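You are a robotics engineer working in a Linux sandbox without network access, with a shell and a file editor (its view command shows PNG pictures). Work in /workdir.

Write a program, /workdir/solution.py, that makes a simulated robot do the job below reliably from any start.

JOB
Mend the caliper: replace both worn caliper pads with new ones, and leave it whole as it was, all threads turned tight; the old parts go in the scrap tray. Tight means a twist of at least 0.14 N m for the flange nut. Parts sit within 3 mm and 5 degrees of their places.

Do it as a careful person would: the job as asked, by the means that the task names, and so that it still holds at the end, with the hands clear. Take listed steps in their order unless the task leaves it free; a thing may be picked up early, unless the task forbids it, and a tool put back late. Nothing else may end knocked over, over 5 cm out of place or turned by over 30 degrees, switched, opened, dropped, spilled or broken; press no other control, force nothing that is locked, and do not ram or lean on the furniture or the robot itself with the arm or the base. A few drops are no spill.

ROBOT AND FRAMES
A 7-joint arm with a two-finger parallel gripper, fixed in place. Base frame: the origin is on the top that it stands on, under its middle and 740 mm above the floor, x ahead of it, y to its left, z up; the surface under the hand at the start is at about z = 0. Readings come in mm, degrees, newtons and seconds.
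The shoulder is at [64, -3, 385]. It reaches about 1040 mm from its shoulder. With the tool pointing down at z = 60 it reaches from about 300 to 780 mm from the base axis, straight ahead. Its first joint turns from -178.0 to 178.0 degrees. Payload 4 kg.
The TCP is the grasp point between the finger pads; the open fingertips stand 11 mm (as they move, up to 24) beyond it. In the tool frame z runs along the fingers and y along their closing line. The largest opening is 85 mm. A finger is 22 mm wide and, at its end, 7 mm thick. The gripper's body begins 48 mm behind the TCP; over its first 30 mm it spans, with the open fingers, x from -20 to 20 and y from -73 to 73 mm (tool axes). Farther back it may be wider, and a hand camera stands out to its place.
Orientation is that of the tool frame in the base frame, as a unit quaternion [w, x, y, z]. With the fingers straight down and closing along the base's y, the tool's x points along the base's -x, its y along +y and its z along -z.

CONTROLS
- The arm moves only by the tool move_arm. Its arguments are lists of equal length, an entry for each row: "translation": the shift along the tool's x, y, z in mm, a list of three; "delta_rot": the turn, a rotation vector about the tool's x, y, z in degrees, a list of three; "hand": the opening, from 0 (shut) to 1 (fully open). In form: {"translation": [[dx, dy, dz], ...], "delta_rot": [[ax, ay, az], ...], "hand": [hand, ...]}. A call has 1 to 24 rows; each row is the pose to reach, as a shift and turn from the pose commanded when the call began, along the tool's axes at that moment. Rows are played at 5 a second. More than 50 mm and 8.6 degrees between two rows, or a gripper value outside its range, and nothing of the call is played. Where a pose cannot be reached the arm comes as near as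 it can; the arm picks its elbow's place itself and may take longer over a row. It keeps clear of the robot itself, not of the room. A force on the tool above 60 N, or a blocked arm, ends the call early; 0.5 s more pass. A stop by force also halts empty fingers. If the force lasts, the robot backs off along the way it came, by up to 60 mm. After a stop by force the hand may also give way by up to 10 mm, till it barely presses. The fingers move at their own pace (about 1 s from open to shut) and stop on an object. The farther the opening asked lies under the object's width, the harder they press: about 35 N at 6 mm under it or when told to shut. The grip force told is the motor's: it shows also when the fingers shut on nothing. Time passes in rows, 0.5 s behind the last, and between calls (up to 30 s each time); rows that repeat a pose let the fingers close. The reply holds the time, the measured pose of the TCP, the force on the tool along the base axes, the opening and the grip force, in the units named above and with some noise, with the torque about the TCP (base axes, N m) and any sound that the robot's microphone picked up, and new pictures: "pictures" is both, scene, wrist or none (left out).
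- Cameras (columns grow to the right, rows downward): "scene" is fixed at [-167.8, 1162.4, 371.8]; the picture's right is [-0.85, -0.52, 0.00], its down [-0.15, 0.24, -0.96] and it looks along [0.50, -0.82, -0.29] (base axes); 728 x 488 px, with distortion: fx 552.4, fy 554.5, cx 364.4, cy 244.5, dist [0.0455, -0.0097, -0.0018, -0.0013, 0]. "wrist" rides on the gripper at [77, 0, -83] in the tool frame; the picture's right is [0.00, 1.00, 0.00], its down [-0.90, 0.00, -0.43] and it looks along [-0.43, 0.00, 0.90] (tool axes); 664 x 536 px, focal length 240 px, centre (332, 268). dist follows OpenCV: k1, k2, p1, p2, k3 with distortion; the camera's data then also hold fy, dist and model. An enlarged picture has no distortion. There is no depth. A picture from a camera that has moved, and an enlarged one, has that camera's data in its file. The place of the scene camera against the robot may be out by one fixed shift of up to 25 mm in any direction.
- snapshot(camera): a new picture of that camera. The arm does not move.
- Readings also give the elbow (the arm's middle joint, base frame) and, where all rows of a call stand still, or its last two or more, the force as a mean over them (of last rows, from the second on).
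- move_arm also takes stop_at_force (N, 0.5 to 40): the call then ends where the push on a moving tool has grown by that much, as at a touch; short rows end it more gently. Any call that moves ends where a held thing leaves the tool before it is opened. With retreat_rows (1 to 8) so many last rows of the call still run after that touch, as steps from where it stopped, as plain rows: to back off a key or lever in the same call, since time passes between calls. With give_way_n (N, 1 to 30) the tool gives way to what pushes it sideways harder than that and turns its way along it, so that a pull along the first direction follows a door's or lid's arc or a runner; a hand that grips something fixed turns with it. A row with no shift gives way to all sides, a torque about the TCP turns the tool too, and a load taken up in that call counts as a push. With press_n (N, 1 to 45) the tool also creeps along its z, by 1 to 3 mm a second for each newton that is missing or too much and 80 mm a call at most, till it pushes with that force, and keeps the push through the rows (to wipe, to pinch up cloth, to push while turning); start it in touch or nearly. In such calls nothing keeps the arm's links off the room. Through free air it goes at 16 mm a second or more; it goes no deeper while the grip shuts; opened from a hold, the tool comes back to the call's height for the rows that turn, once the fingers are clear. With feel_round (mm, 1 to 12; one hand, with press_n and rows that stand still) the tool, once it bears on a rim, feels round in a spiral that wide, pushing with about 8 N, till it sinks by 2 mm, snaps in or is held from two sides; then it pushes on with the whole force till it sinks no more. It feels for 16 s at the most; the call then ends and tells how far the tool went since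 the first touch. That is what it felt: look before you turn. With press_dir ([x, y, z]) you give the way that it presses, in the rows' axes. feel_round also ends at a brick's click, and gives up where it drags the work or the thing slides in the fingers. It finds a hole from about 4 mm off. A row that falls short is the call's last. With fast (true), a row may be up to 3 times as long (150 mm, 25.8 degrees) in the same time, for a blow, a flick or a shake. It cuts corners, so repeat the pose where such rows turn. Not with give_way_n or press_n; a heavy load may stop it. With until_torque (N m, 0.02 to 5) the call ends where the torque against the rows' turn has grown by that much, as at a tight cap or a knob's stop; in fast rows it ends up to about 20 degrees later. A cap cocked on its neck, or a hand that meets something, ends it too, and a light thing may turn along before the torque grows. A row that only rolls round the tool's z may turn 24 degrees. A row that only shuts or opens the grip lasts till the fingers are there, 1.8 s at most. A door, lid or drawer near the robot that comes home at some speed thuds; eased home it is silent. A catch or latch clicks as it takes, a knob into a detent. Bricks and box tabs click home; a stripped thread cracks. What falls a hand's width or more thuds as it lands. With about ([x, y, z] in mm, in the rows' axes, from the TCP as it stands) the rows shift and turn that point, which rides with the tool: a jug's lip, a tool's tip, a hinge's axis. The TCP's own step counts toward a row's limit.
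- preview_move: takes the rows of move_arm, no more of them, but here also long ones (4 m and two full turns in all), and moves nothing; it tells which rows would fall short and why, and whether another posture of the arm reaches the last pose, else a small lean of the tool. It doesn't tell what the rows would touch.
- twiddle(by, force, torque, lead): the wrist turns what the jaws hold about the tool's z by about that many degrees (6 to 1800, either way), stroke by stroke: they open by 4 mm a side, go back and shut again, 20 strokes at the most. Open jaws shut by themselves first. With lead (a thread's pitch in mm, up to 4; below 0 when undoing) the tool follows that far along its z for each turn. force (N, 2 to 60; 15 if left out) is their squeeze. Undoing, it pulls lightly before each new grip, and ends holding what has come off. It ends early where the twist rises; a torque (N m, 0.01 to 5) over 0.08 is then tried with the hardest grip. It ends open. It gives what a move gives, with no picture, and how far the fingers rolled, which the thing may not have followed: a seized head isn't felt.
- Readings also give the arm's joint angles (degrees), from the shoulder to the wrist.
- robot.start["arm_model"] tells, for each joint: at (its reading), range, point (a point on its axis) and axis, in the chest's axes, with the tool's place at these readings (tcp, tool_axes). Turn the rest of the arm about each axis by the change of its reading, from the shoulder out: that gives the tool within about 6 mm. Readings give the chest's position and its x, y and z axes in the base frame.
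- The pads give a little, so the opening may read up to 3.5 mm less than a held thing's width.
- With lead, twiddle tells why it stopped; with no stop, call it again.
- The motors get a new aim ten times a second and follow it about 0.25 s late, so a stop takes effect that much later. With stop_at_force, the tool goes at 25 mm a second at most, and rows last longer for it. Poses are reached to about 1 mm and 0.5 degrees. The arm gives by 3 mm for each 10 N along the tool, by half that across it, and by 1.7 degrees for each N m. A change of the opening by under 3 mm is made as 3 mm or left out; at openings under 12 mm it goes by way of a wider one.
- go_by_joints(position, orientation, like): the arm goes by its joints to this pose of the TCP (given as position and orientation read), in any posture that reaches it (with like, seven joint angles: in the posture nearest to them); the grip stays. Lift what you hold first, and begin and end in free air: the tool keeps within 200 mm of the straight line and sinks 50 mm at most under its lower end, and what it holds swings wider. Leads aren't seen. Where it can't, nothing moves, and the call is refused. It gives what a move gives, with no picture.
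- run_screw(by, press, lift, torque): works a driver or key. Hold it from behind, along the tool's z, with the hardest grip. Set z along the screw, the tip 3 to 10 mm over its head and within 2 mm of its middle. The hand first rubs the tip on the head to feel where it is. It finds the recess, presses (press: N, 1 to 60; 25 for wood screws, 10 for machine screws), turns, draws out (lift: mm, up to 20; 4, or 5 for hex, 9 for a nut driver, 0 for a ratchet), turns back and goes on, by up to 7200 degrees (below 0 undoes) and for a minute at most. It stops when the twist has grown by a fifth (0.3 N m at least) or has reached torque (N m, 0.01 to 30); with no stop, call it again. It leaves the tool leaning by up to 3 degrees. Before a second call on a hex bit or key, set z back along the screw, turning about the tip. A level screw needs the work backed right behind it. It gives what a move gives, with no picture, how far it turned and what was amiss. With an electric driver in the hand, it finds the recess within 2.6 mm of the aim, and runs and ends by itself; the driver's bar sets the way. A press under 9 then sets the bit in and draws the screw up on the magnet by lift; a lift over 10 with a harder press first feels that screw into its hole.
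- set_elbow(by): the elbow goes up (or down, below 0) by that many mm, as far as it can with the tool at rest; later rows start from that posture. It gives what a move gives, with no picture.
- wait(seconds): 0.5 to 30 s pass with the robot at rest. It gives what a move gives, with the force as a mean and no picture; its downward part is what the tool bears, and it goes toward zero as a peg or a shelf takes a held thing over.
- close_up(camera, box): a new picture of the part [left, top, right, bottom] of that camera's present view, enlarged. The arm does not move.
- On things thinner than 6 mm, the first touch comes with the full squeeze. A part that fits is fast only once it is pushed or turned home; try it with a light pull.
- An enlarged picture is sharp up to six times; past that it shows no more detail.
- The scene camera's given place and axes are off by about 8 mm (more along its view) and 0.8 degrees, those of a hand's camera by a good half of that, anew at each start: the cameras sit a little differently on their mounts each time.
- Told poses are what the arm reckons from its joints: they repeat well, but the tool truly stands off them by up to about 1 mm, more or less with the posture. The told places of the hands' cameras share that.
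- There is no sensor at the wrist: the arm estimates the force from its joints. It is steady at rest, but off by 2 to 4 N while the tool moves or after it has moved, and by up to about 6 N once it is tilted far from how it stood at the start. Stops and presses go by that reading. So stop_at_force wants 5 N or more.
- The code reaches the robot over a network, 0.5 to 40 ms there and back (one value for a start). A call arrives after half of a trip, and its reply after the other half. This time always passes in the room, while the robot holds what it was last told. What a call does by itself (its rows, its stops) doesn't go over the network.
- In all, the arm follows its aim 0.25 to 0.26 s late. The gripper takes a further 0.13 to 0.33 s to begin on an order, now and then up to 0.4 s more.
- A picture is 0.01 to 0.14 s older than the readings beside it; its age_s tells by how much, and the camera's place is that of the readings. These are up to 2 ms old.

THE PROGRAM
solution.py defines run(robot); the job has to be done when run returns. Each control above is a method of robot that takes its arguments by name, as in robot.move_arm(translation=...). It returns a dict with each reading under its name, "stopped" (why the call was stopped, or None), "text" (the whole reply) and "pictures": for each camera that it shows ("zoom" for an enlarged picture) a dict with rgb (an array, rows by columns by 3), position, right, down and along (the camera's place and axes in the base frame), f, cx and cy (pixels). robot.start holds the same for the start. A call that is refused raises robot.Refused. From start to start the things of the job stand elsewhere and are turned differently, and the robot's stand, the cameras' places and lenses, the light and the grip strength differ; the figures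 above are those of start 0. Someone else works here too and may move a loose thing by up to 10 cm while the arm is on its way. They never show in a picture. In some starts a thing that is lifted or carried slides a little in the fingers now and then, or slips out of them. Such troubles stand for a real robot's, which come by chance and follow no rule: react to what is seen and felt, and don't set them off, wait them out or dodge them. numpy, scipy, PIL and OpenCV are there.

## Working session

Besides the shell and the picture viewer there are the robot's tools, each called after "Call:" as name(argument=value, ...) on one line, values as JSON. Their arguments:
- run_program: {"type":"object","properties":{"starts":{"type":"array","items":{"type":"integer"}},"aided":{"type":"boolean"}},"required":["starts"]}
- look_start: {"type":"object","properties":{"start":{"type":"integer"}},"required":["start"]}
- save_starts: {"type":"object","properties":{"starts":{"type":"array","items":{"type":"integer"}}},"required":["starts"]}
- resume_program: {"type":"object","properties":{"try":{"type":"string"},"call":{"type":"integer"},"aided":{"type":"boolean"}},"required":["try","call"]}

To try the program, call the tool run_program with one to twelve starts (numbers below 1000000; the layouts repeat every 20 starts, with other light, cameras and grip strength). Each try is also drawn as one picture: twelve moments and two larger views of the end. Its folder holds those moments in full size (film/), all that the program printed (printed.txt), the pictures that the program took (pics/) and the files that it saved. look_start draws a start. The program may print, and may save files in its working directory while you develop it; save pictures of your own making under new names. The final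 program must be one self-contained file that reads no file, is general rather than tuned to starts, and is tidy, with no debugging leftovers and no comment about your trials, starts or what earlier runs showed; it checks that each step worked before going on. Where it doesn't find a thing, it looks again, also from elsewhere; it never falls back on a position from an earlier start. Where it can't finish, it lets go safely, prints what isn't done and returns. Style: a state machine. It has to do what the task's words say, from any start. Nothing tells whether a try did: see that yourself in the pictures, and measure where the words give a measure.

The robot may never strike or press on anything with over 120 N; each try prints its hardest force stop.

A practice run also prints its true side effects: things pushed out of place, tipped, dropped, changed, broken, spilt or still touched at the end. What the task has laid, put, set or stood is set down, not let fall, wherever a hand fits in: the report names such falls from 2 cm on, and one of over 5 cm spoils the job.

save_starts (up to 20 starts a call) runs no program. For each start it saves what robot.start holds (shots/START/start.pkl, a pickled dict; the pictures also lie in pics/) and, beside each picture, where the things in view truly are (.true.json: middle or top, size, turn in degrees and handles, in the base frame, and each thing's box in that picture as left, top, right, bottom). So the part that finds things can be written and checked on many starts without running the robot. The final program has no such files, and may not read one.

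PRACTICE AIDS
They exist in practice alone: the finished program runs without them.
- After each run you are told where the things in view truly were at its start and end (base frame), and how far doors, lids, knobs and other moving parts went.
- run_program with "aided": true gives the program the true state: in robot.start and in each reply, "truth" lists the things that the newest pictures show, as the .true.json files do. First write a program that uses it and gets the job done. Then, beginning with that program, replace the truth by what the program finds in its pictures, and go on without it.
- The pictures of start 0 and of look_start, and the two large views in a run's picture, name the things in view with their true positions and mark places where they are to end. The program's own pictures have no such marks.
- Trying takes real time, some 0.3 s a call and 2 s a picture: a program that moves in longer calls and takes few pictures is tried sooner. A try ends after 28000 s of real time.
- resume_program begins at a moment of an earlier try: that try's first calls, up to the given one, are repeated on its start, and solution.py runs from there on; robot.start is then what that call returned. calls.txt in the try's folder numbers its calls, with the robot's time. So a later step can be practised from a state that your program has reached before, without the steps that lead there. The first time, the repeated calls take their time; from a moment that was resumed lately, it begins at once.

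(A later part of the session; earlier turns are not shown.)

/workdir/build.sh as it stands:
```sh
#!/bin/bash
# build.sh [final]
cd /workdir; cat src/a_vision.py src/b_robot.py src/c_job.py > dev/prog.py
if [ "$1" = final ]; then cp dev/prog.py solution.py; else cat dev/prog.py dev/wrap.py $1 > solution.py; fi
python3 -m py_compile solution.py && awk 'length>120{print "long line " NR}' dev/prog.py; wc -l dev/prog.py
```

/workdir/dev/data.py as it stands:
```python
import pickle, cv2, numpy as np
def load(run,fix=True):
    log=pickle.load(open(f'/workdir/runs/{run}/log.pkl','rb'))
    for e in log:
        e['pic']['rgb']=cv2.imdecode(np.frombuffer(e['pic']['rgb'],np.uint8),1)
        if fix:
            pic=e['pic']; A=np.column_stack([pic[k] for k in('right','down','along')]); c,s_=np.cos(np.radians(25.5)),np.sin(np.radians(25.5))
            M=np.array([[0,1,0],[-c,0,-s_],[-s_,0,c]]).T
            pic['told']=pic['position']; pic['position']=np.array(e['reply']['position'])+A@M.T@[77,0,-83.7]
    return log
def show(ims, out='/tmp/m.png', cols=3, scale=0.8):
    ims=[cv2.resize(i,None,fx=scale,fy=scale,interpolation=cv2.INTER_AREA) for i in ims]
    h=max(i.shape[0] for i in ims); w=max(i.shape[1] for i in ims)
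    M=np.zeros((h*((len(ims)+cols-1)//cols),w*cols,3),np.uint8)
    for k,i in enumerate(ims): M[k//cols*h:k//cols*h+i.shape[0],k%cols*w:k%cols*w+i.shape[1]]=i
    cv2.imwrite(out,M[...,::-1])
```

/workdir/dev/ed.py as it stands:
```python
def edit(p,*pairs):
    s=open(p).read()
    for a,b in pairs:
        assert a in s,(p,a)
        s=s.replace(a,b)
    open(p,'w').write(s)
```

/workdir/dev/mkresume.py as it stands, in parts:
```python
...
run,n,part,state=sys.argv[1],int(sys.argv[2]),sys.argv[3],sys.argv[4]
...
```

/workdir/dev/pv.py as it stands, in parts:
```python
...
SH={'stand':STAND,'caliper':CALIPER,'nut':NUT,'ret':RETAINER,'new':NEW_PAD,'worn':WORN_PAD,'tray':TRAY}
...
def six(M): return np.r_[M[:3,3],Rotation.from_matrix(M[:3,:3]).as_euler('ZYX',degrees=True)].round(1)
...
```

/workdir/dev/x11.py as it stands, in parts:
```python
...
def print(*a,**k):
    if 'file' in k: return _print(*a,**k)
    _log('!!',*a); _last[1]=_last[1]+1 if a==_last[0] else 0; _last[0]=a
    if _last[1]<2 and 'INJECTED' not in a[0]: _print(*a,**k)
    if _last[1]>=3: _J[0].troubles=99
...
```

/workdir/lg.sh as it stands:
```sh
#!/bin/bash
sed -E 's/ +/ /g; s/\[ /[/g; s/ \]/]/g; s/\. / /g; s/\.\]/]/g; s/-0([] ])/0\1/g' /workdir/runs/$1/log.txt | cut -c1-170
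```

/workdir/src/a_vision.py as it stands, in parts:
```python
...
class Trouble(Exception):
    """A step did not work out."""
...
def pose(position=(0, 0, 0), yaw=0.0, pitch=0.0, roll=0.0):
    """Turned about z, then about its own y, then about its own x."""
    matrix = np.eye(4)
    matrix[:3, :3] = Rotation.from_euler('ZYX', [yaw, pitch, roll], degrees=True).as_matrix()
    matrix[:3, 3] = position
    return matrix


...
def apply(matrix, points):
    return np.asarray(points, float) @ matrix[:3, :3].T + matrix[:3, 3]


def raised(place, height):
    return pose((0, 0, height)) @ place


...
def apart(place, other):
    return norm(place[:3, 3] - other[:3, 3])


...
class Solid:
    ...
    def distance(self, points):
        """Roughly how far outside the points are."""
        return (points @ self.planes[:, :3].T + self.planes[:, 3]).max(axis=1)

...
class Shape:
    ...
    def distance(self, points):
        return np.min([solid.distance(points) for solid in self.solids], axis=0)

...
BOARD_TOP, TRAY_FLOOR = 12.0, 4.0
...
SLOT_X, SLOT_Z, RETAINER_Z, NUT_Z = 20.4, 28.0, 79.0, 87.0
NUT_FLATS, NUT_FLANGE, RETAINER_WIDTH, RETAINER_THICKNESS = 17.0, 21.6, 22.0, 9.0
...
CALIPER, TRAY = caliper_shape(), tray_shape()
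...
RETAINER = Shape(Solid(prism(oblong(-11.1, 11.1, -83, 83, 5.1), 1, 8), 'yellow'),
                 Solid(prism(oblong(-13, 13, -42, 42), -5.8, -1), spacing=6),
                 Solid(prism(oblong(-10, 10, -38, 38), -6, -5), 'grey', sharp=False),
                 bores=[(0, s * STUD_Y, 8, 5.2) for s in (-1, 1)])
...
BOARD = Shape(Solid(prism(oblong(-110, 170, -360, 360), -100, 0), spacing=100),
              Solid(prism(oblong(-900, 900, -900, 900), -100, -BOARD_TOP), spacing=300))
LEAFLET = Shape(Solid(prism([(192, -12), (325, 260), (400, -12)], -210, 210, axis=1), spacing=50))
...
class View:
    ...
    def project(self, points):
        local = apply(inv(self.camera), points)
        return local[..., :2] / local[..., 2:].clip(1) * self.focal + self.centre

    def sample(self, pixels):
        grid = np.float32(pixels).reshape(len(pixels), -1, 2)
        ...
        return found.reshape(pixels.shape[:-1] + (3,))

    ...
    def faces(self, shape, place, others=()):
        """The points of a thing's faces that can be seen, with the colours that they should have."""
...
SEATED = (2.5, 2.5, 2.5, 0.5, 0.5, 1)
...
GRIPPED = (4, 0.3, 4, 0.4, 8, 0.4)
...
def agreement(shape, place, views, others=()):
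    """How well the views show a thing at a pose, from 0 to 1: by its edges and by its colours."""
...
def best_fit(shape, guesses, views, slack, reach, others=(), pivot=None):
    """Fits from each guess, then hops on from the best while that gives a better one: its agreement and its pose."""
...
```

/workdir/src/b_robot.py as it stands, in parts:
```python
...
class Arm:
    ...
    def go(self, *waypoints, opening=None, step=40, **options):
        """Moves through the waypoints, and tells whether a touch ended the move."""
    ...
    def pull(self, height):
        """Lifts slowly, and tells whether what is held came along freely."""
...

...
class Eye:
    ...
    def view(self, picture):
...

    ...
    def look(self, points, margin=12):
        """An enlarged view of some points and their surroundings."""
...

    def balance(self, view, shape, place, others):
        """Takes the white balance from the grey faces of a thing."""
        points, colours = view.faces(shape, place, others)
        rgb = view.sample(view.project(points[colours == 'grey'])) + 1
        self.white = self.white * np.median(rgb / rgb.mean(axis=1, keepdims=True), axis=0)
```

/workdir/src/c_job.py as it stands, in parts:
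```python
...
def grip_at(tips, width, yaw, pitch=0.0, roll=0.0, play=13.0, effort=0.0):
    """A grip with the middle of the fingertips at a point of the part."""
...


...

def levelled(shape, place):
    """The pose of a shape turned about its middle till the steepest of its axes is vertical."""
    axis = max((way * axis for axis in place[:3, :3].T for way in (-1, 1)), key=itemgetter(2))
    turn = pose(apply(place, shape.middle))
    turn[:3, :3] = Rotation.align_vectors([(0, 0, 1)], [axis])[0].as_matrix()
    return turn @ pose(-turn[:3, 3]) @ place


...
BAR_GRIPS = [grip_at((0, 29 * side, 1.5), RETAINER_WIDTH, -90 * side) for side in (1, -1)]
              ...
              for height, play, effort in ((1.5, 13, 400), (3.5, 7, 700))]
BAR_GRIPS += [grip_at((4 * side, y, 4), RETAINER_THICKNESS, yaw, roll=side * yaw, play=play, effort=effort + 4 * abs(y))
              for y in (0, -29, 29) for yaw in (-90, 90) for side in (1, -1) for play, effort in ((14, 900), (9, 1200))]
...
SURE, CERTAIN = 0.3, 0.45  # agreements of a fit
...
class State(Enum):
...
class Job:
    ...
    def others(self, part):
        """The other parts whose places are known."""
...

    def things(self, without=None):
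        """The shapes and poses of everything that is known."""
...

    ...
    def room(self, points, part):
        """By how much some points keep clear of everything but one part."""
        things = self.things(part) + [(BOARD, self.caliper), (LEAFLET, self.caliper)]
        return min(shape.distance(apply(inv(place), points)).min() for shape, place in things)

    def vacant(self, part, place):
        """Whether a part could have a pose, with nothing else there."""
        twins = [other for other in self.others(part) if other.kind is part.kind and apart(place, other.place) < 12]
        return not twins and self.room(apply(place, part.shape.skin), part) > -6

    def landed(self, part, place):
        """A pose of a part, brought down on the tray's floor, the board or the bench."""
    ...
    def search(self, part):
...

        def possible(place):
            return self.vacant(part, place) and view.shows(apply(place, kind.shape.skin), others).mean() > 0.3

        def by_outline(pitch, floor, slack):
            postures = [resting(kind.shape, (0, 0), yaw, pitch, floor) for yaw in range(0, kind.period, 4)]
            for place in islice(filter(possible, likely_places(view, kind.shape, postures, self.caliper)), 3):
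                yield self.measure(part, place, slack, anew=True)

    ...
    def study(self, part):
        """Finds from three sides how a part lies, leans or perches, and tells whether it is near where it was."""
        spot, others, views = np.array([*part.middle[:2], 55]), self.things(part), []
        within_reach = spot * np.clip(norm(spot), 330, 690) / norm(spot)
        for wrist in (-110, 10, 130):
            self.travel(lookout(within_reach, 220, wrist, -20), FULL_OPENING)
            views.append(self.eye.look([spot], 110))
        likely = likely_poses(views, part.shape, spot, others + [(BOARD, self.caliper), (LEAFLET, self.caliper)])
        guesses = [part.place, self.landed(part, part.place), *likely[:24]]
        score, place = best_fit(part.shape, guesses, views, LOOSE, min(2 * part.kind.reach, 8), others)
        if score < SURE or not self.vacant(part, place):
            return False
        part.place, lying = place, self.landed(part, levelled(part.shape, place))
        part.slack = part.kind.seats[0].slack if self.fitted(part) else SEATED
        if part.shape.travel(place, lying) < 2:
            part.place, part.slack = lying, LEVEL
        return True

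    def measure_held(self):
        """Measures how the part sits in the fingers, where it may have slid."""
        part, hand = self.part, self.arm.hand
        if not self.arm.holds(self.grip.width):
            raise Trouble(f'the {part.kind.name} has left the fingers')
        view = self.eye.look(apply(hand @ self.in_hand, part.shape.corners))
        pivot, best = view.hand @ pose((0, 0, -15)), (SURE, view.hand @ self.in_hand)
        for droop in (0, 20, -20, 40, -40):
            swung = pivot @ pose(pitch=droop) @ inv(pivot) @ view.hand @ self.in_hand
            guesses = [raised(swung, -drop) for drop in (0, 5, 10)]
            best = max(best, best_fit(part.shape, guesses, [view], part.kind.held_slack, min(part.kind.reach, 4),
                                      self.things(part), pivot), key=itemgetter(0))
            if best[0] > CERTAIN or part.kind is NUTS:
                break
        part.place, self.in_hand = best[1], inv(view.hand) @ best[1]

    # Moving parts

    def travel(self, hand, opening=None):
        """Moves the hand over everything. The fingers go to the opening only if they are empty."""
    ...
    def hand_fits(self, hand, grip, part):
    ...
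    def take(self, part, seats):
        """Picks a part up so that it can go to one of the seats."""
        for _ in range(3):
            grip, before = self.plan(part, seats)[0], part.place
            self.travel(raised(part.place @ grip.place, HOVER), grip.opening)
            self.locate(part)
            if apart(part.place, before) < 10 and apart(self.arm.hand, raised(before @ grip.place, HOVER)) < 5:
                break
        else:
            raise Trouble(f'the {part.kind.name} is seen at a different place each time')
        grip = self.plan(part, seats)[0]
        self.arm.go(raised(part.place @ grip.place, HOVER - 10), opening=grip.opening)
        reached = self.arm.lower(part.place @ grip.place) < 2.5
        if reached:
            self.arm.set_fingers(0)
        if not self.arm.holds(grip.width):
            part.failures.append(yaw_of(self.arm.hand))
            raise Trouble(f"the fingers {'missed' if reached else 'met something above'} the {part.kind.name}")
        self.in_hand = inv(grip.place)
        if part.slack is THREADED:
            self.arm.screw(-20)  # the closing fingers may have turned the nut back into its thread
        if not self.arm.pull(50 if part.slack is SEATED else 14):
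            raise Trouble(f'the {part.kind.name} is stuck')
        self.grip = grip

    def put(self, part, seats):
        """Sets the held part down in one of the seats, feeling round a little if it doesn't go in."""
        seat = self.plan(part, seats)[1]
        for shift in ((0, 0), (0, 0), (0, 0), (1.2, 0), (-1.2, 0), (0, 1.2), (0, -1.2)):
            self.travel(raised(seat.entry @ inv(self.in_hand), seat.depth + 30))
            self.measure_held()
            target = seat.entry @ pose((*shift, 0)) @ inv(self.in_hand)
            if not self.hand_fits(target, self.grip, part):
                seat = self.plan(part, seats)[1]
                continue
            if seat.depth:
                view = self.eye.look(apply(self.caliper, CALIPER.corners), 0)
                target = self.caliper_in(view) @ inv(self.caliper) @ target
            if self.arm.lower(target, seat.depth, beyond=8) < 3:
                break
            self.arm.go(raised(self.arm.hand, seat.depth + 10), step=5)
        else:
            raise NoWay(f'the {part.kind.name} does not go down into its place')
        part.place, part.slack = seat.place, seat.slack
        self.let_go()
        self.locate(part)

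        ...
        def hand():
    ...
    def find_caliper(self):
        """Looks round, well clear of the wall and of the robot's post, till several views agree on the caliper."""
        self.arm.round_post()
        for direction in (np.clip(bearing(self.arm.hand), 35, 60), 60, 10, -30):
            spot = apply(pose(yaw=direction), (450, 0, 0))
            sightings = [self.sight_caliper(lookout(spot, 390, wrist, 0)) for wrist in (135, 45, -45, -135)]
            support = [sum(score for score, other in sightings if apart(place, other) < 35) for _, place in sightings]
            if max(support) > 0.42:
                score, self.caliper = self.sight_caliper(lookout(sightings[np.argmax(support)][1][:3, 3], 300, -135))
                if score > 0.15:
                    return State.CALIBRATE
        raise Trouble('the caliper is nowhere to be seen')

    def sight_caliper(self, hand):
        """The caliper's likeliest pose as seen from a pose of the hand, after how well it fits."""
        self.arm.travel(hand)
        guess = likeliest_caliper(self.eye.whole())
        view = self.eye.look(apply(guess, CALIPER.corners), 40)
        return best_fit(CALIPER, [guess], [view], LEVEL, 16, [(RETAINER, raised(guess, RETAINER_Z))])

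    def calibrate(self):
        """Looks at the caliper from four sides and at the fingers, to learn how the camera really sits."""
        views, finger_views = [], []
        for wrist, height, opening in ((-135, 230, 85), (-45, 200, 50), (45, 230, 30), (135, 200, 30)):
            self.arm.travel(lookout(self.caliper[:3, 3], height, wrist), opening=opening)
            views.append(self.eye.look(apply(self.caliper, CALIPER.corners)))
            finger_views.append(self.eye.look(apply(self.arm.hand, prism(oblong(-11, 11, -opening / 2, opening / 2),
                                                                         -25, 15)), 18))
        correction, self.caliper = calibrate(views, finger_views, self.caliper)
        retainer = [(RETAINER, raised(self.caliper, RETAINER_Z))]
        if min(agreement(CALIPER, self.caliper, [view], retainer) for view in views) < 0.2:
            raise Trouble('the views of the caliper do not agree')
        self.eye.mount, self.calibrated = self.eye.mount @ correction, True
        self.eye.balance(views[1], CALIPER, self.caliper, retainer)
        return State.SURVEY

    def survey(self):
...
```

```bash
cd /workdir; for r in 182 186; do echo == $r; ./lg.sh 058_start$r | grep -vE 'fit caliper|caliper \[|swing|swung' | grep -B22 -A10 -m1 'fingers missed' | cut -c1-150; done; echo == 176;  ./lg.sh 058_start176 | grep -E '!!|STUDY|SOUND' | head -12| cut -c1-140; for r in 164 179; do echo == $r; ./lg.sh 058_start$r | grep -vE 'fit caliper|caliper \[' | grep -B9 -A9 -m1 'met something' | cut -c1-190; done
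```

```text
== 182
886 !! INSTALL: INJECTED take pad retainer 43
886 == RECOVER
888 fingers 20 20.0 0.1
919 fit ret pic 74 0.54 [120.3 22.9 6.4 179.5 -1.3 0] err [-0.7 -0.8 -0.2] tilt 0
919 STUDY True [120.3 22.9 6 179.5 0 0] LEVEL err [-0.7 -0.8 -0.6] tilt 0
919 == INSTALL
919 plan [0 -29 1.5 90 0 0] 35.0 seat [0 0] 0
942 fit ret pic 77 0.66 [120.1 23.1 6 179.5 0 0] err [-0.9 -0.6 -0.6] tilt 0
942 plan [0 -29 1.5 90 0 0] 35.0 seat [0 0] 0
947 lower short 0.1 lateral [-0.2 -0.1] hand [120.2 52 31.7 -90.5 0.1 -0.2] F [-0.1, 0.0, -0.5] q [58 62 6 75 -8 43 40]
949 fingers 0 22.0 24.0
950 plan HELD [0 -29 1.5 90 0 0] 35.0 seat [0 0] 0
953 fit ret pic 78 0.68 in hand [29.8 0.1 -26.5 -89.8 0 0.9] err [0.1 -1.2 -1.1] tilt 0
960 lower short -1.5 lateral [-0.4 -0.2] hand [-0.2 29.4 104.5 -90.2 0.6 0] F [0.4, -0.8, -1.7] q [68 47 6 95 -7 38 31]
961 fingers 35.0 35.6 0.1
963 fit ret pic 80 0.73 [-0.3 0.5 78.2 179.8 0 0.2] err [-0.4 -0.9 -1.4] tilt 0
963 == INSTALL
963 plan [0 0 2.6 150 0 0] 30.0 seat [0 -70] 0
966 fit nut pic 81 0.78 [112.2 -98.6 0 62.2 0 0] err [-0.1 -0.3 -1.2] tilt 0
966 plan [0 0 2.6 150 0 0] 30.0 seat [0 -70] 0
971 lower short 0.1 lateral [0.2 -0.2] hand [112.4 -98.9 27 -147.7 -0.5 -0.3] F [-3.3, 0.0, -1.3] q [53 54 13 103 -25 27 9]
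973 fingers 0 0.0 19.7
973 !! INSTALL: the fingers missed the flange nut
973 == RECOVER
974 fingers 20 20.0 0.0
1004 fit nut pic 82 0.35 [197 -65.5 69.8 -89.2 31.9 -79.8] err [90.1 83.2 64.1] tilt 0 <<<<
1004 STUDY True [197 -65.5 69.8 -89.2 31.9 -79.8] other err [90.1 83.2 64.1] tilt 0 <<<<
1004 == INSTALL
1004 == PARK
1004 plan [1.4 2.4 -0.3 60 -68 0] 30.6 seat [112 -200] 45
1021 fit nut pic 85 0.22 [196.9 -64.3 69.8 -69.4 70.4 -63.4] err [90 84.4 64] tilt 0 <<<<
1032 fit nut pic 86 0.31 [197.9 -65.4 69.9 -89.3 31.9 -79.8] err [91.1 83.3 64.2] tilt 0 <<<<
1032 fit nut pic 88 0.74 [47.5 -154.4 0 5.5 0 0] err [-0.9 0.1 -1.2] tilt 0
== 186
832 fingers 20 19.8 0.1
862 fit ret pic 74 0.52 [0.7 0.4 79 -179.9 -0.1 0] err [-0.2 0.1 -0.9] tilt 0
862 STUDY True [0.7 0.4 79 -179.9 -0.1 0] other err [-0.2 0.1 -0.9] tilt 0
862 == INSTALL
862 plan [0 0 2.6 30 0 0] 30.0 seat [0 -70] 0
887 fit nut pic 77 0.77 [113.6 -98.4 0 -179.2 0 0] err [-1.1 -0.5 -1.5] tilt 0
887 plan [0 0 2.6 30 0 0] 30.0 seat [0 -70] 0
893 lower short 0.1 lateral [-0.3 -0.9] hand [113.3 -99.3 26.9 -149.2 0.1 0.1] F [1.4, -0.4, 1.3] q [51 54 -5 101 10 25 -32]
895 fingers 0 16.6 38.8
899 fingers 22.6 23.0 0.1
901 fingers 0 0.0 29.8
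901 !! INSTALL: INJECTED take flange nut 35
901 == RECOVER
902 fingers 20 19.8 0.1
932 fit nut pic 78 0.70 [113 -99.1 1.1 180 -0.4 0.5] err [-0.6 -0.2 -0.4] tilt 0
932 STUDY True [113.1 -99.1 0 180 0 0] LEVEL err [-0.6 -0.2 -1.5] tilt 0
932 == INSTALL
932 plan [0 0 2.6 30 0 0] 30.0 seat [0 -70] 0
954 fit nut pic 81 0.77 [113.2 -99.2 0 -179.9 0 0] err [-0.4 -0.4 -1.5] tilt 0
954 plan [0 0 2.6 30 0 0] 30.0 seat [0 -70] 0
960 lower short 0.1 lateral [0.4 0.3] hand [113.7 -99 26.9 -150 -0.1 -0.2] F [-1.3, -0.6, 1.0] q [50 54 -5 101 9 25 -31]
961 fingers 0 0.0 31.3
961 !! INSTALL: the fingers missed the flange nut
961 == RECOVER
963 fingers 20 19.8 0.0
992 fit nut pic 82 0.29 [209.3 -46.1 11.1 113.4 64 -68.5] err [91.2 103.6 5.1] tilt 0 <<<<
992 STUDY False [113.2 -99.2 0 -179.9 0 0] LEVEL err [0.6 50.6 -1.5] tilt 0 <<<<
992 fit nut pic 85 0.00 [113 -98.6 0 -139.5 0 0] err [0.4 51.3 -1.5] tilt 0 <<<<
1015 fit nut pic 86 0.00 [110.3 -96 0 -180 0 0] err [-2.4 53.8 -1.5] tilt 0 <<<<
1015 fit nut pic 88 0.73 [57.5 -133.9 0 -3.9 0 0] err [-1.1 -0.1 -1.5] tilt 0
1045 fit nut pic 89 0.68 [57.7 -133.8 1 57.4 0.3 0.5] err [-0.9 0 -0.5] tilt 0
1045 STUDY True [57.7 -133.8 0 57.4 0 0] LEVEL err [-0.9 0 -1.5] tilt 0
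1045 == INSTALL
== 176
355 !! PARK: INJECTED put flange nut 16
386 STUDY True [111.2 -148.5 0 60 0 0] LEVEL err [0.4 -0.3 -0.5] tilt 0
421 !! PARK: INJECTED take pad retainer 35
452 STUDY True [-0.6 -0.6 79.1 0 -0.1 0.1] other err [0.4 -0.5 0.3] tilt 0
492 !! PARK: INJECTED put pad retainer 19
526 STUDY True [120.7 23.2 6 179.2 0 0] LEVEL err [-0.4 0.5 0.1] tilt 0
585 !! SCRAP: INJECTED put worn pad 24
619 STUDY True [-0.2 321.4 9.5 -19.9 90 69.5] LEVEL err [-0.4 0.5 0.1] tilt 90
668 !! SCRAP: INJECTED take worn pad 53
704 STUDY True [20.9 -0.5 27.6 179.8 0.5 -0.1] other err [0.1 -0.4 -0.2] tilt 0
838 !! INSTALL: INJECTED put new pad 72
869 STUDY True [19.7 0.2 27.4 179.8 -0.2 0] other err [0.3 0.4 -0.5] tilt 0
== 164
850 fit ret pic 69 0.59 [119.1 23.9 6 -178.5 -1.2 0] err [-0.4 0.2 -0.5] tilt 0
850 STUDY True [119.1 23.9 6 -178.5 0 0] LEVEL err [-0.4 0.2 -0.4] tilt 0
850 == INSTALL
850 plan [0 -29 1.5 90 0 0] 35.0 seat [0 0] 0
865 swing from [70 43 10 73 -7 64 133] [167 269 690]
871 swung [69 44 9 73 -7 64 32] [306 516 243 -88]
872 fit ret pic 72 0.74 [119.5 23.9 6 -178.6 0 0] err [-0.1 0.2 -0.4] tilt 0
872 plan [0 -29 1.5 90 0 0] 35.0 seat [0 0] 0
878 lower short 5.0 lateral [3.6 0.3] hand [122.3 53.2 36.5 -88.5 0.2 0.2] F [1.5, -2.4, 10.3] q [66 68 7 57 -7 55 32]
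878 !! INSTALL: the fingers met something above the pad retainer
878 == RECOVER
880 fingers 48.4 48.8 0.1
885 swing from [67 43 7 74 -6 64 33] [179 262 692]
892 swung [69 43 11 74 -8 64 -104] [318 509 242 133]
895 swing from [68 42 11 72 -8 68 -105] [168 258 699]
901 swung [69 42 12 71 -9 68 16] [322 506 270 -107]
904 swing from [70 42 11 71 -8 68 14] [162 263 697]
911 swung [70 42 11 71 -8 68 134] [309 514 270 13]
912 fit ret pic 73 0.65 [137.2 96.5 6.7 0.1 1.8 -0.1] err [-0.5 -0.2 0.3] tilt 0
== 179
818 fit new pic 67 0.59 [19.8 0 27.9 -179.8 -0.5 0.5] err [-1.1 -1 -0.3] tilt 0
818 STUDY True [19.8 0 27.9 -179.8 -0.5 0.5] other err [-1.1 -1 -0.3] tilt 0
818 == INSTALL
818 plan [0 -29 1.5 90 0 0] 35.0 seat [0 0] 0
832 swing from [62 43 2 73 -1 64 134] [199 252 692]
838 swung [67 43 10 73 -7 64 33] [330 501 243 -90]
839 fit ret pic 70 0.69 [120.4 21.5 6 180 0 0] err [-0.1 0 -0.3] tilt 0
839 plan [0 -29 1.5 90 0 0] 35.0 seat [0 0] 0
845 lower short 4.9 lateral [3.4 0.6] hand [123.8 51.1 36.5 -90.2 0.2 0.2] F [1.2, -1.3, 8.8] q [60 66 7 63 -8 51 37]
845 !! INSTALL: the fingers met something above the pad retainer
845 == RECOVER
847 fingers 47.9 48.1 0.1
849 go failed: at [395 530.3 96.7 -90.3 -0.1 -0.2] aim [array([398 , 530.9, 104.2, -90.3, 0.2, 0.2])] [60.4, 61.5, 6.5, 63.4, -7.0, 55.7, 36.3] clock: 849.1 position: [39
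849 !! RECOVER: the arm fell short of a pose
849 == RECOVER
850 fingers 60.1 60.1 0.0
854 swing from [60 42 7 75 -5 63 37] [206 244 695]
862 swung [59 42 5 75 -3 63 -108] [372 470 242 126]
865 swing from [58 41 5 73 -4 67 -107] [209 231 704]
```

```bash
cd /workdir; ./lg.sh 058_start182 | grep -vE 'fit caliper|caliper \[|swing|swung' | sed -n '/^1032 fit nut pic 88/,/^1194/p' | cut -c1-150; ./lg.sh 058_start176 | grep -vE 'fit caliper|caliper \[|swing|swung' | sed -n '/^869/,/^1061/p' | tail -22| cut -c1-150; cd dev; python3 pv.py 058_start182:110,111,112,113
```

```text
1032 fit nut pic 88 0.74 [47.5 -154.4 0 5.5 0 0] err [-0.9 0.1 -1.2] tilt 0
1060 fit nut pic 89 0.66 [48 -154.7 0.7 -116.2 -0.4 0.5] err [-0.4 -0.1 -0.5] tilt 0
1060 STUDY True [48 -154.6 0 -116.2 0 0] LEVEL err [-0.4 -0.1 -1.2] tilt 0
1060 plan [0 0 2.6 30 0 0] 30.0 seat [112 -100] 0
1081 fit nut pic 92 0.79 [47.7 -155.1 0 -114.1 0 0] err [-0.7 -0.6 -1.2] tilt 0
1081 plan [0 0 2.6 30 0 0] 30.0 seat [112 -100] 0
1086 lower short -0.5 lateral [-0.3 -0.6] hand [47.4 -155.7 26.4 -84 0.2 0.2] F [-1.3, 0.7, 1.8] q [42 50 -6 120 26 11 25]
1088 fingers 0 16.7 23.8
1089 plan HELD [0 0 2.6 30 0 0] 30.0 seat [112 -100] 0
1097 fit nut pic 93 0.62 in hand [0.5 0 -26.9 -30 -1 0.6] err [-0.4 -0.7 -0.2] tilt 0
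1101 lower short 0.0 lateral [0.2 0.3] hand [112.1 -99.8 27 -150.3 1.2 0] F [-1.4, -0.8, 2.0] q [41 53 -6 104 14 22 -28]
1103 fingers 30.0 30.4 0.0
1105 fit nut pic 94 0.79 [112.3 -99.6 0 -180 0 0] err [-1 -0.2 -1.2] tilt 0
1105 == INSTALL
1105 plan [0 0 2.6 90 0 0] 30.0 seat [0 -70] 0
1113 fit nut pic 95 0.77 [112.5 -99.6 0 179.8 0 0] err [-0.8 -0.3 -1.2] tilt 0
1113 plan [0 0 2.6 90 0 0] 30.0 seat [0 -70] 0
1118 lower short -0.2 lateral [-0.2 -0.6] hand [112.3 -100.3 26.7 -90 0.1 0.4] F [-1.2, -0.9, 0.2] q [42 54 -6 103 12 24 34]
1120 fingers 0 16.7 23.4
1121 plan HELD [0 0 2.6 90 0 0] 30.0 seat [0 -70] 0
1129 fit nut pic 96 0.58 in hand [0.7 0.1 -27.6 -90 0 1.4] err [-1.3 -1.1 -1.2] tilt 0
1132 fingers 22.7 22.4 0.0
1133 fingers 0 0.0 17.6
1133 !! INSTALL: INJECTED put flange nut 33
1133 == RECOVER
1135 fingers 20 20.0 0.1
1161 fit nut pic 98 0.35 [-29.7 -55.2 92.8 -63.6 -32.4 -126.1] err [-153.2 -0.2 83.5] tilt 180 <<<<
1161 STUDY True [-29.7 -55.2 92.8 -63.6 -32.4 -126.1] other err [-153.2 -0.2 83.5] tilt 180 <<<<
1161 == INSTALL
1161 == PARK
1161 plan [-1.4 2.5 1.6 120 75 180] 30.6 seat [106.8 -200] 0
1187 fit nut pic 101 0.09 [-29.4 -56.1 92.8 -63.7 -32.4 -126.1] err [-152.9 -1.1 83.5] tilt 180 <<<<
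1194 fit nut pic 102 0.35 [-30 -55.3 93 -86 1.6 -119.9] err [-153.5 -0.2 83.7] tilt 180 <<<<
983 fit ret pic 93 0.00 [157.5 116 -6 179.9 0 0] err [167.2 15.4 -75.9] tilt 58 <<<<
983 fit ret pic 94 0.00 [2.4 0 79.4 -0.2 0 0] err [12.4 -100.9 9.5] tilt 58 <<<<
983 fit ret pic 95 0.00 [150.2 -100.1 5.4 -1.7 12.9 -1.9] err [160.6 -200.7 -64.5] tilt 58 <<<<
983 fit ret pic 96 0.01 [169.4 89.5 -14.4 0 57.9 0.1] err [180.1 -11.1 -84.8] tilt 58 <<<<
983 fit ret pic 97 0.01 [169.5 117.9 -14.4 -176.8 -57.8 -2.8] err [180.1 17.3 -84.8] tilt 58 <<<<
983 fit ret pic 98 0.00 [128.7 -75 89.2 -172.3 29.4 -36.8] err [138.5 -176.4 19] tilt 58 <<<<
983 fit ret pic 99 0.01 [128.3 92.1 51.2 4.4 57.9 3.8] err [138.9 -8.5 -19.2] tilt 58 <<<<
983 fit ret pic 100 0.00 [105 -66.3 79.7 1.1 28.4 1.1] err [115.5 -167.1 9.6] tilt 58 <<<<
1016 fit ret pic 101 0.00 [-0.9 -0.7 6.1 179.7 0.1 0.1] err [9 -101.6 -63.8] tilt 58 <<<<
1016 fit ret pic 103 0.00 [-3.6 1.9 80.1 0.1 0 0] err [6.3 -99 10.2] tilt 58 <<<<
1030 fit ret pic 104 0.00 [-0.9 -0.7 6.1 179.7 0.1 0.1] err [9 -101.6 -63.8] tilt 58 <<<<
1030 fit ret pic 106 0.00 [157.7 -149.7 -6 0 0 0] err [167.9 -250.4 -75.9] tilt 58 <<<<
1030 fit ret pic 107 0.00 [157.7 -159.7 -6 0 0 0] err [167.9 -260.4 -75.9] tilt 58 <<<<
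1030 fit ret pic 108 0.00 [157.7 -153.2 -6 0 0 0] err [167.9 -253.9 -75.9] tilt 58 <<<<
1030 fit ret pic 109 0.00 [0.9 -2 78.6 -0.2 0 0] err [10.9 -102.9 8.7] tilt 58 <<<<
1030 fit ret pic 110 0.00 [152.5 -180.9 5.9 -0.9 3 -2] err [162.8 -281.5 -64] tilt 58 <<<<
1030 fit ret pic 111 0.00 [191.2 -133.4 9.9 -0.1 -40.4 0.1] err [200.7 -234 -60.2] tilt 58 <<<<
1030 fit ret pic 112 0.01 [185.3 -154.1 18.3 19 35.1 18.7] err [196.2 -254.9 -51.8] tilt 58 <<<<
1030 fit ret pic 113 0.00 [118.2 -106.7 85.3 -1.4 13.2 -2.2] err [128.6 -207.4 15.3] tilt 58 <<<<
1030 fit ret pic 114 0.00 [119 -30 83.9 0.3 4.2 0.7] err [129.1 -130.8 14] tilt 58 <<<<
1030 fit ret pic 115 0.01 [128.2 51.9 67.4 -0.1 -19 0] err [137.8 -48.8 -2.6] tilt 58 <<<<
1061 fit ret pic 116 0.00 [-0.9 -0.7 6.1 179.7 0.1 0.1] err [9 -101.6 -63.8] tilt 58 <<<<
```

View /tmp/m.png

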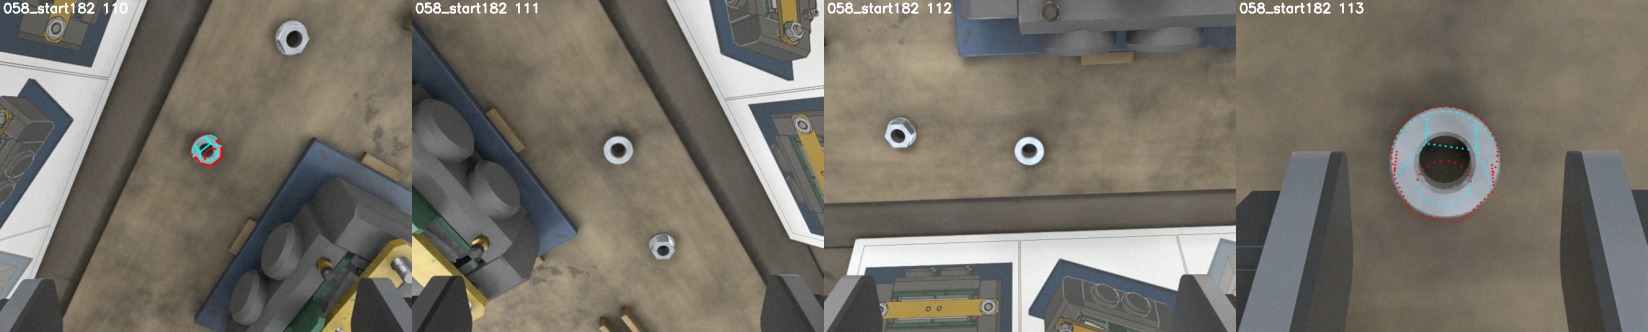

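```bash
cd /workdir; ./lg.sh 058_start176 | grep -vE 'fit caliper|caliper \[|swing|swung' | sed -n '/^869 STUDY/,/^983/p' | cut -c1-150; python3 - <<'E'
import sys; sys.path.insert(0,'dev')
from ed import edit
edit('src/c_job.py',
('''def levelled(shape, place):
    """The pose of a shape turned about its middle till the steepest of its axes is vertical."""
    axis = max((way * axis for axis in place[:3, :3].T for way in (-1, 1)), key=itemgetter(2))
    turn = pose(apply(place, shape.middle))
    turn[:3, :3] = Rotation.align_vectors([(0, 0, 1)], [axis])[0].as_matrix()
    return turn @ pose(-turn[:3, 3]) @ place
''','''def levelled(shape, place, rank=0):
    """The pose of a shape turned about its middle till one of its six sides is up: with rank 0, the uppermost."""
    sides = sorted((way * axis for axis in place[:3, :3].T for way in (-1, 1)), key=itemgetter(2), reverse=True)
    turn = pose(apply(place, shape.middle))
    turn[:3, :3] = Rotation.align_vectors([(0, 0, 1)], [sides[rank]])[0].as_matrix()
    return turn @ pose(-turn[:3, 3]) @ place


def clearance(points, things):
    return min(shape.distance(apply(inv(place), points)).min() for shape, place in things)
'''),
('''        things = self.things(part) + [(BOARD, self.caliper), (LEAFLET, self.caliper)]
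        return min(shape.distance(apply(inv(place), points)).min() for shape, place in things)

    def vacant(self, part, place):
        """Whether a part could have a pose, with nothing else there."""
        twins = [other for other in self.others(part) if other.kind is part.kind and apart(place, other.place) < 12]
        return not twins and self.room(apply(place, part.shape.skin), part) > -6
''','''        return clearance(points, self.things(part) + [(BOARD, self.caliper), (LEAFLET, self.caliper)])

    def possible(self, part, place):
        """Whether a part could have a pose: on top of something, and with nothing else there."""
        points = apply(place, part.shape.skin)
        twins = [other for other in self.others(part) if other.kind is part.kind and apart(place, other.place) < 12]
        borne = clearance(points, self.things(part) + [(BOARD, self.caliper)]) < BOARD_TOP + 1
        return borne and not twins and self.room(points, part) > -6
'''),
('''        def possible(place):
            return self.vacant(part, place) and view''','''        def in_view(place):
            return self.possible(part, place) and view'''),
("islice(filter(possible, likely_places","islice(filter(in_view, likely_places"),
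('''        guesses = [part.place, self.landed(part, part.place), *likely[:24]]
''','''        guesses = [place for place in likely if self.possible(part, place)][:24] + [part.place]
        guesses += [self.landed(part, levelled(part.shape, place, rank))
                    for place in (guesses[0], part.place) for rank in range(6)]
'''),
("if score < SURE or not self.vacant(part, place):","if score < SURE or not self.possible(part, place):"),
('''        if not self.arm.pull(50 if part.slack is SEATED else 14):
            raise Trouble(f'the {part.kind.name} is stuck')
''','''        height = 50 if part.slack is SEATED else 14
        if not self.arm.pull(height):
            self.arm.go(levelled(part.shape, part.place) @ grip.place, stop_at_force=20)  # it may be cocked
            if not self.arm.pull(height):
                raise Trouble(f'the {part.kind.name} is stuck')
'''),
('''BAR_GRIPS += [grip_at((4 * side''','''BAR_GRIPS += [grip_at((0, y, 3.5), RETAINER_WIDTH, yaw, pitch, effort=800 + 4 * abs(y))
              for y in (0, -29, 29, -55, 55) for yaw in (-90, 90) for pitch in (35, -35)]
BAR_GRIPS += [grip_at((4 * side'''),
('''        views, finger_views = [], []
        for wrist''','''        self.balance(self.eye.look(apply(self.caliper, CALIPER.corners)))
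        views, finger_views = [], []
        for wrist'''),
('''        retainer = [(RETAINER, raised(self.caliper, RETAINER_Z))]
        if min(agreement(CALIPER, self.caliper, [view], retainer) for view in views) < 0.2:
''','''        if min(agreement(CALIPER, self.caliper, [view], retainer_on(self.caliper)) for view in views) < 0.2:
'''),
('''        self.eye.balance(views[1], CALIPER, self.caliper, retainer)
        return State.SURVEY
''','''        self.balance(views[1])
        return State.SURVEY

    def balance(self, view):
        """Takes the white balance from the caliper's grey faces."""
        points, colours = view.faces(CALIPER, self.caliper, retainer_on(self.caliper))
        if 'grey' in colours:
            rgb = view.sample(view.project(points[colours == 'grey'])) + 1
            self.eye.white = self.eye.white * np.median(rgb / rgb.mean(axis=1, keepdims=True), axis=0)
'''),
("LEVEL, 16, [(RETAINER, raised(guess, RETAINER_Z))])","LEVEL, 16, retainer_on(guess))"),
('''def clearance(points, things):''','''def retainer_on(caliper):
    return [(RETAINER, raised(caliper, RETAINER_Z))]


def clearance(points, things):'''),
("if score > 0.15:","if score > 0.12:"),
)
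s=open('src/b_robot.py').read(); a=s.index("\n    def balance(self"); open('src/b_robot.py','w').write(s[:a])
E
tail -c 300 src/b_robot.py; ./build.sh dev/x11.py
```

```text
869 STUDY True [19.7 0.2 27.4 179.8 -0.2 0] other err [0.3 0.4 -0.5] tilt 0
869 == INSTALL
869 plan [0 -29 1.5 90 0 0] 35.0 seat [0 0] 0
890 fit ret pic 72 0.73 [120.8 22.9 6 179.2 0 0] err [-0.3 0.2 0.1] tilt 0
890 plan [0 -29 1.5 90 0 0] 35.0 seat [0 0] 0
896 lower short 0.1 lateral [-0.2 -0.6] hand [120.9 51.3 31.7 -90.7 -0.1 0.3] F [-0.3, -0.2, 0.6] q [61 66 7 63 -8 51 36]
897 fingers 0 22.1 39.9
899 plan HELD [0 -29 1.5 90 0 0] 35.0 seat [0 0] 0
902 fit ret pic 73 0.24 in hand [34.4 0.1 -25.9 -89.9 0 -0.6] err [-0.5 -79.3 -0.4] tilt 0 <<<<
902 fit ret pic 73 0.31 in hand [24 2 -52.8 -88.6 1.1 -24.5] err [1.4 -69.2 -27.4] tilt 0 <<<<
902 fit ret pic 73 0.24 in hand [35.1 0.1 -25.2 -89.8 0 1.3] err [-0.4 -80 0.3] tilt 0 <<<<
902 fit ret pic 73 0.31 in hand [23.8 2 -52.6 -88.6 1.1 -24.6] err [1.4 -69.1 -27.1] tilt 0 <<<<
902 fit ret pic 73 0.25 in hand [21.4 0.1 -25 -89.8 0 1.2] err [-0.4 -66.3 0.5] tilt 0 <<<<
908 fingers 28.1 28.9 0.0
910 fingers 0 0.0 32.5
910 !! INSTALL: INJECTED put pad retainer 31
910 == RECOVER
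911 fingers 20 20.1 0.0
941 fit ret pic 75 0.08 [-34.3 90.2 108.1 161.1 54.7 -114.2] err [-24.4 -11.7 37] tilt 58 <<<<
941 STUDY False [-1 -0.7 111 179.7 0.1 0.1] LEVEL err [9 -101.6 41.1] tilt 58 <<<<
941 fit ret pic 78 0.00 [-0.9 -0.7 6.1 179.7 0.1 0.1] err [9 -101.6 -63.8] tilt 58 <<<<
961 fit ret pic 79 0.00 [-0.9 -0.7 6.1 179.7 0.1 0.1] err [9 -101.6 -63.8] tilt 58 <<<<
961 fit ret pic 81 0.00 [157.2 -131 -6 0 0 0] err [167.4 -231.6 -75.9] tilt 58 <<<<
961 fit ret pic 82 0.05 [198.3 -136.2 -6 0 0 0] err [208.5 -236.7 -75.9] tilt 58 <<<<
961 fit ret pic 83 0.00 [-3.3 0.1 79.1 -0.1 0 0] err [6.7 -100.8 9.2] tilt 58 <<<<
961 fit ret pic 84 0.08 [189.3 -156.1 8.5 104.7 72.8 92.6] err [200.5 -256.5 -62.4] tilt 58 <<<<
961 fit ret pic 85 0.01 [152.5 -162.6 6.7 0.7 -23.5 6.9] err [162.3 -263.4 -63.3] tilt 58 <<<<
961 fit ret pic 86 0.00 [111.7 -121.7 78.8 177.9 -22 2.4] err [122.3 -222.4 8.8] tilt 58 <<<<
961 fit ret pic 87 0.11 [179.5 -173 87.3 -9.3 59.8 -7.1] err [190.7 -273.7 16.9] tilt 58 <<<<
961 fit ret pic 88 0.01 [143 -151.6 80.5 27.3 32.2 23.8] err [153.9 -252.4 10.4] tilt 58 <<<<
983 fit ret pic 89 0.00 [-0.9 -0.7 6.1 179.7 0.1 0.1] err [9 -101.6 -63.8] tilt 58 <<<<
f = self.size * max(*(high - low) / self.size, 1 / 6) / 2
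        middle = ((low + high) / 2).clip(half, self.size - half)
        box = np.round([*(middle - half), *(middle + half)]).astype(int).tolist()
        return self.view(self.arm.robot.close_up(camera='wrist', box=box)['pictures']['zoom'])
1507 dev/prog.py
```

```bash
cd /workdir; python3 - <<'E'
import sys; sys.path.insert(0,'dev')
from ed import edit
edit('src/c_job.py',
('''        for droop in (0, 20, -20, 40, -40):
            swung = pivot @ pose(pitch=droop) @ inv(pivot) @ view.hand @ self.in_hand
            guesses = [raised(swung, -drop) for drop in (0, 5, 10)]
''','''        slips = [pose(pitch=droop) for droop in (0, 20, -20, 40, -40)]
        slips += [pose((way * shift, 0, 0)) for shift in range(15, 100, 15) for way in (1, -1)]
        for slip in slips:
            slipped = pivot @ slip @ inv(pivot) @ view.hand @ self.in_hand
            guesses = [raised(slipped, -drop) for drop in (0, 5, 10)]
'''))
E
./build.sh dev/x11.py; echo in-hand scores; for k in nut ret new worn; do echo $k $(cat runs/0{3[3-9],4,5}*/log.txt | grep "fit $k" | grep 'in hand' | grep -v '<<<<' | awk '{print $6}' | sort -n | awk '{a[NR]=$1}END{print NR,a[1],a[2],a[3],a[int(NR*.05)+1],a[int(NR/2)]}'); done; echo wrong; cat runs/0{3[3-9],4,5}*/log.txt | grep 'in hand' | grep '<<<<' | sed -E 's/ +/ /g' | sed -E 's/in hand \[[^]]*\]//' | awk '$6>0.28' | cut -c1-80 | sort -k6 -n | head -24
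cd dev; cat > t24.py <<'E'
from pv import *
v,e=view('058_start176',73); f=e['fits'][0]; others=[(SH[a],b) for a,b in f[3]]
pivot=v.hand@pose((0,0,-15))
for shift in range(-90,91,15):
    g=pivot@pose((shift,0,0))@inv(pivot)@f[4][0]
    s,p=best_fit(RETAINER,[raised(g,-d) for d in (0,5,10)],[v],GRIPPED,4,others,pivot); print(shift,round(s,2),six(inv(v.hand)@p))
E
python3 t24.py; python3 pv.py 058_start176:73
```

```text
1509 dev/prog.py
in-hand scores
nut 195 0.40 0.41 0.43 0.48 0.62
ret 89 0.47 0.49 0.54 0.56 0.62
new 105 0.16 0.16 0.16 0.16 0.65
worn 298 0.36 0.36 0.36 0.45 0.51
wrong
622 fit new pic 58 0.30  err [-25. -0.9 6. ] tilt 21 <<<<
902 fit ret pic 73 0.31  err [ 1.4 -69.1 -27.1] tilt 0 <<<<
902 fit ret pic 73 0.31  err [ 1.4 -69.2 -27.4] tilt 0 <<<<
2385 fit worn pic 372 0.51  err [-1.5 -0.8 -2. ] tilt 90 <<<<
1042 fit worn pic 102 0.52  err [-1.2 -1.5 -1.7] tilt 90 <<<<
1160 fit worn pic 126 0.52  err [-1.2 -1.4 -1.7] tilt 90 <<<<
1457 fit worn pic 186 0.53  err [-1.1 -1.2 -2. ] tilt 90 <<<<
1548 fit worn pic 204 0.53  err [-1.4 -1.5 -1.6] tilt 90 <<<<
2864 fit worn pic 468 0.53  err [-1.2 -1.7 -2. ] tilt 90 <<<<
242 fit nut pic 34 0.54  err [-1.2 -1. -2. ] tilt 0 <<<<
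393 fit nut pic 34 0.61  err [-1.2 -1.1 -1.9] tilt 0 <<<<
204 fit nut pic 27 0.65  err [-1.3 -2.1 -2.7] tilt 1 <<<<
808 fit new pic 73 0.66  err [ 1.6 -1. -2.5] tilt 0 <<<<
826 fit new pic 66 0.66  err [ 1.5 -0.9 -2.6] tilt 0 <<<<
354 fit nut pic 32 0.67  err [-1.4 -1.8 -2.1] tilt 0 <<<<
296 fit nut pic 36 0.68  err [-1.8 -0.6 -1.7] tilt 0 <<<<
-90 0.51 [-60.7  -0.1 -26.3 -90.   -0.   -1. ]
-75 0.7 [-44.9  -0.1 -26.6 -89.9  -0.    0.9]
-60 0.69 [-42.3  -0.1 -26.9 -90.   -0.   -0.7]
-45 0.67 [-41.9  -0.1 -26.6 -90.   -0.   -1.2]
-30 0.69 [-43.8  -0.1 -26.9 -89.9  -0.1   0.2]
-15 0.27 [ 14.2   0.  -26.5 -89.9  -0.    0.1]
0 0.24 [ 34.4   0.1 -25.9 -89.9   0.   -0.6]
15 0.24 [ 36.   -0.  -27.2 -90.   -0.    0. ]
30 0.19 [ 51.5   0.  -27.1 -90.   -0.    0.4]
45 0.24 [ 35.4   0.1 -25.6 -89.9  -0.    0. ]
60 0.16 [ 96.2   0.3 -23.3 -89.8  -0.    2.6]
75 0.16 [ 98.2   0.1 -26.  -90.   -0.    2. ]
90 0.08 [120.2  -0.3 -26.4 -90.1  -0.    4.1]
```

View /tmp/m.png

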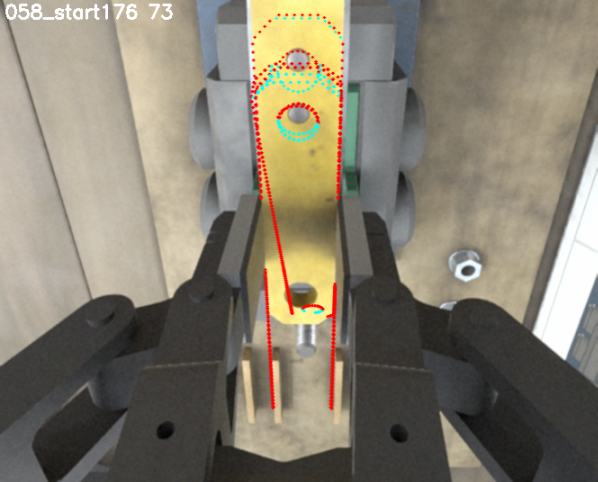

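```bash
cd /workdir; python3 - <<'E'
import sys; sys.path.insert(0,'dev')
from ed import edit
edit('src/c_job.py',
('''            self.measure_held()
            target = seat.entry @ pose((*shift, 0)) @ inv(self.in_hand)
            if not self.hand_fits(target, self.grip, part):
''','''            slid = self.measure_held()
            target = seat.entry @ pose((*shift, 0)) @ inv(self.in_hand)
            if slid > 12 or not self.hand_fits(target, self.grip, part):
'''),
('''"""Measures how the part sits in the fingers, where it may have slid."""''','''"""Measures how the part sits in the fingers, and tells how far it has slid there."""'''),
('''        pivot, best = view.hand @ pose((0, 0, -15)), (SURE, view.hand @ self.in_hand)
''','''        pivot, expected = view.hand @ pose((0, 0, -15)), view.hand @ self.in_hand
        best = (SURE, expected)
'''),
('''            slipped = pivot @ slip @ inv(pivot) @ view.hand @ self.in_hand
            guesses = [raised(slipped, -drop) for drop in (0, 5, 10)]
''','''            guesses = [raised(pivot @ slip @ inv(pivot) @ expected, -drop) for drop in (0, 5, 10)]
'''),
('''        part.place, self.in_hand = best[1], inv(view.hand) @ best[1]
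''','''        part.place, self.in_hand = best[1], inv(view.hand) @ best[1]
        return part.shape.travel(expected, part.place)
'''))
E
cat dev/mkresume.py; grep -n "" runs/058_start167/calls.txt | awk 'NR<3'; grep -E ' (69[0-9]|70[0-3])\.[0-9]' runs/058_start167/calls.txt | head; grep -E ' (121[0-9])\.[0-9]' runs/058_start176/calls.txt | head -5;  grep -E ' (122[0-9])\.[0-9]' runs/058_start182/calls.txt | head -5
```

```text
"""mkresume.py run pic part-expr state -> dev/x2.py : restores the job from the log of a run"""
import sys
from pv import *
run,n,part,state=sys.argv[1],int(sys.argv[2]),sys.argv[3],sys.argv[4]
P=pics(run); e=P[n]
am=pickle.load(open('/workdir/shots/0/start.pkl','rb'))['arm_model']
f=[x for x in e['fits']][0]
things=f[3]+[(f[0],f[1])]
first={}
for q in P[18:25]:
    for x in q.get('fits',[]):
        if x[0]=='new' and x[2]>.3: first.setdefault(round(x[1][0,3]/20),x[1])
L=lambda M:'np.array('+repr(np.round(M,6).tolist())+')'
by=lambda k:[b for a,b in things if a==k]
if by('stand'): first=dict(enumerate(by('stand')))
news=by('new'); news=news[::-1] if part=='job.new[0]' else news
out=f'''
def run(robot):
    if 'arm_model' not in robot.start: robot.start['arm_model']={ {k:np.array(v).tolist() for k,v in am.items()} !r}
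    job=Job(_Proxy(robot)); _J[0]=job
    job.caliper={L(e['caliper'])}; job.calibrated=True
    job.eye.mount=inv(job.eye.told)@{L(inv(e['hand'])@e['camera'])}; job.eye.white={L(e['white'])}
    job.arm.opening=job.arm.gap
    job.tray.place={L(by('tray')[0])}; job.retainer.place={L(by('ret')[0])}
    for p,q in zip(job.nuts+job.worn+job.new,[{','.join(map(L,by('nut')+by('worn')+news))}]): p.place=q
    job.stands=[(STAND,q) for q in [{','.join(map(L,first.values()))}]]
    job.part={part}
    job.find_caliper=lambda:State.{state}
    #HOOK
    try: job.run()
    except Exception: _print(traceback.format_exc()[-200:]); _log(traceback.format_exc())
    _print('clock',job.arm.reading['clock'])
    pickle.dump(_PICS,open('pics.pkl','wb'))
'''
if len(sys.argv)>5: out+=f'''
def _stop(self):
    if {sys.argv[5]}: return State.DONE
    return _choose(self)
_choose=Job.choose; Job.choose=_stop
'''
open('/workdir/dev/x2.py','w').write(out)
1:1 0.0 s snapshot
2:2 1.9 s move_arm
300 695.0 s go_by_joints
301 696.3 s move_arm
302 696.3 s close_up
502 1212.6 s go_by_joints
503 1213.9 s move_arm
504 1213.9 s close_up
540 1225.0 s go_by_joints
541 1226.3 s move_arm
542 1226.3 s close_up
```

```bash
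cd /workdir; ./build.sh; cd dev; python3 mkresume.py 058_start167 59 'job.new[0]' RECOVER 'self.fitted(self.new[0]) and not self.grip or self.troubles>3'; cd ..; ./build.sh dev/x2.py
```

```text
1510 dev/prog.py
1510 dev/prog.py
```

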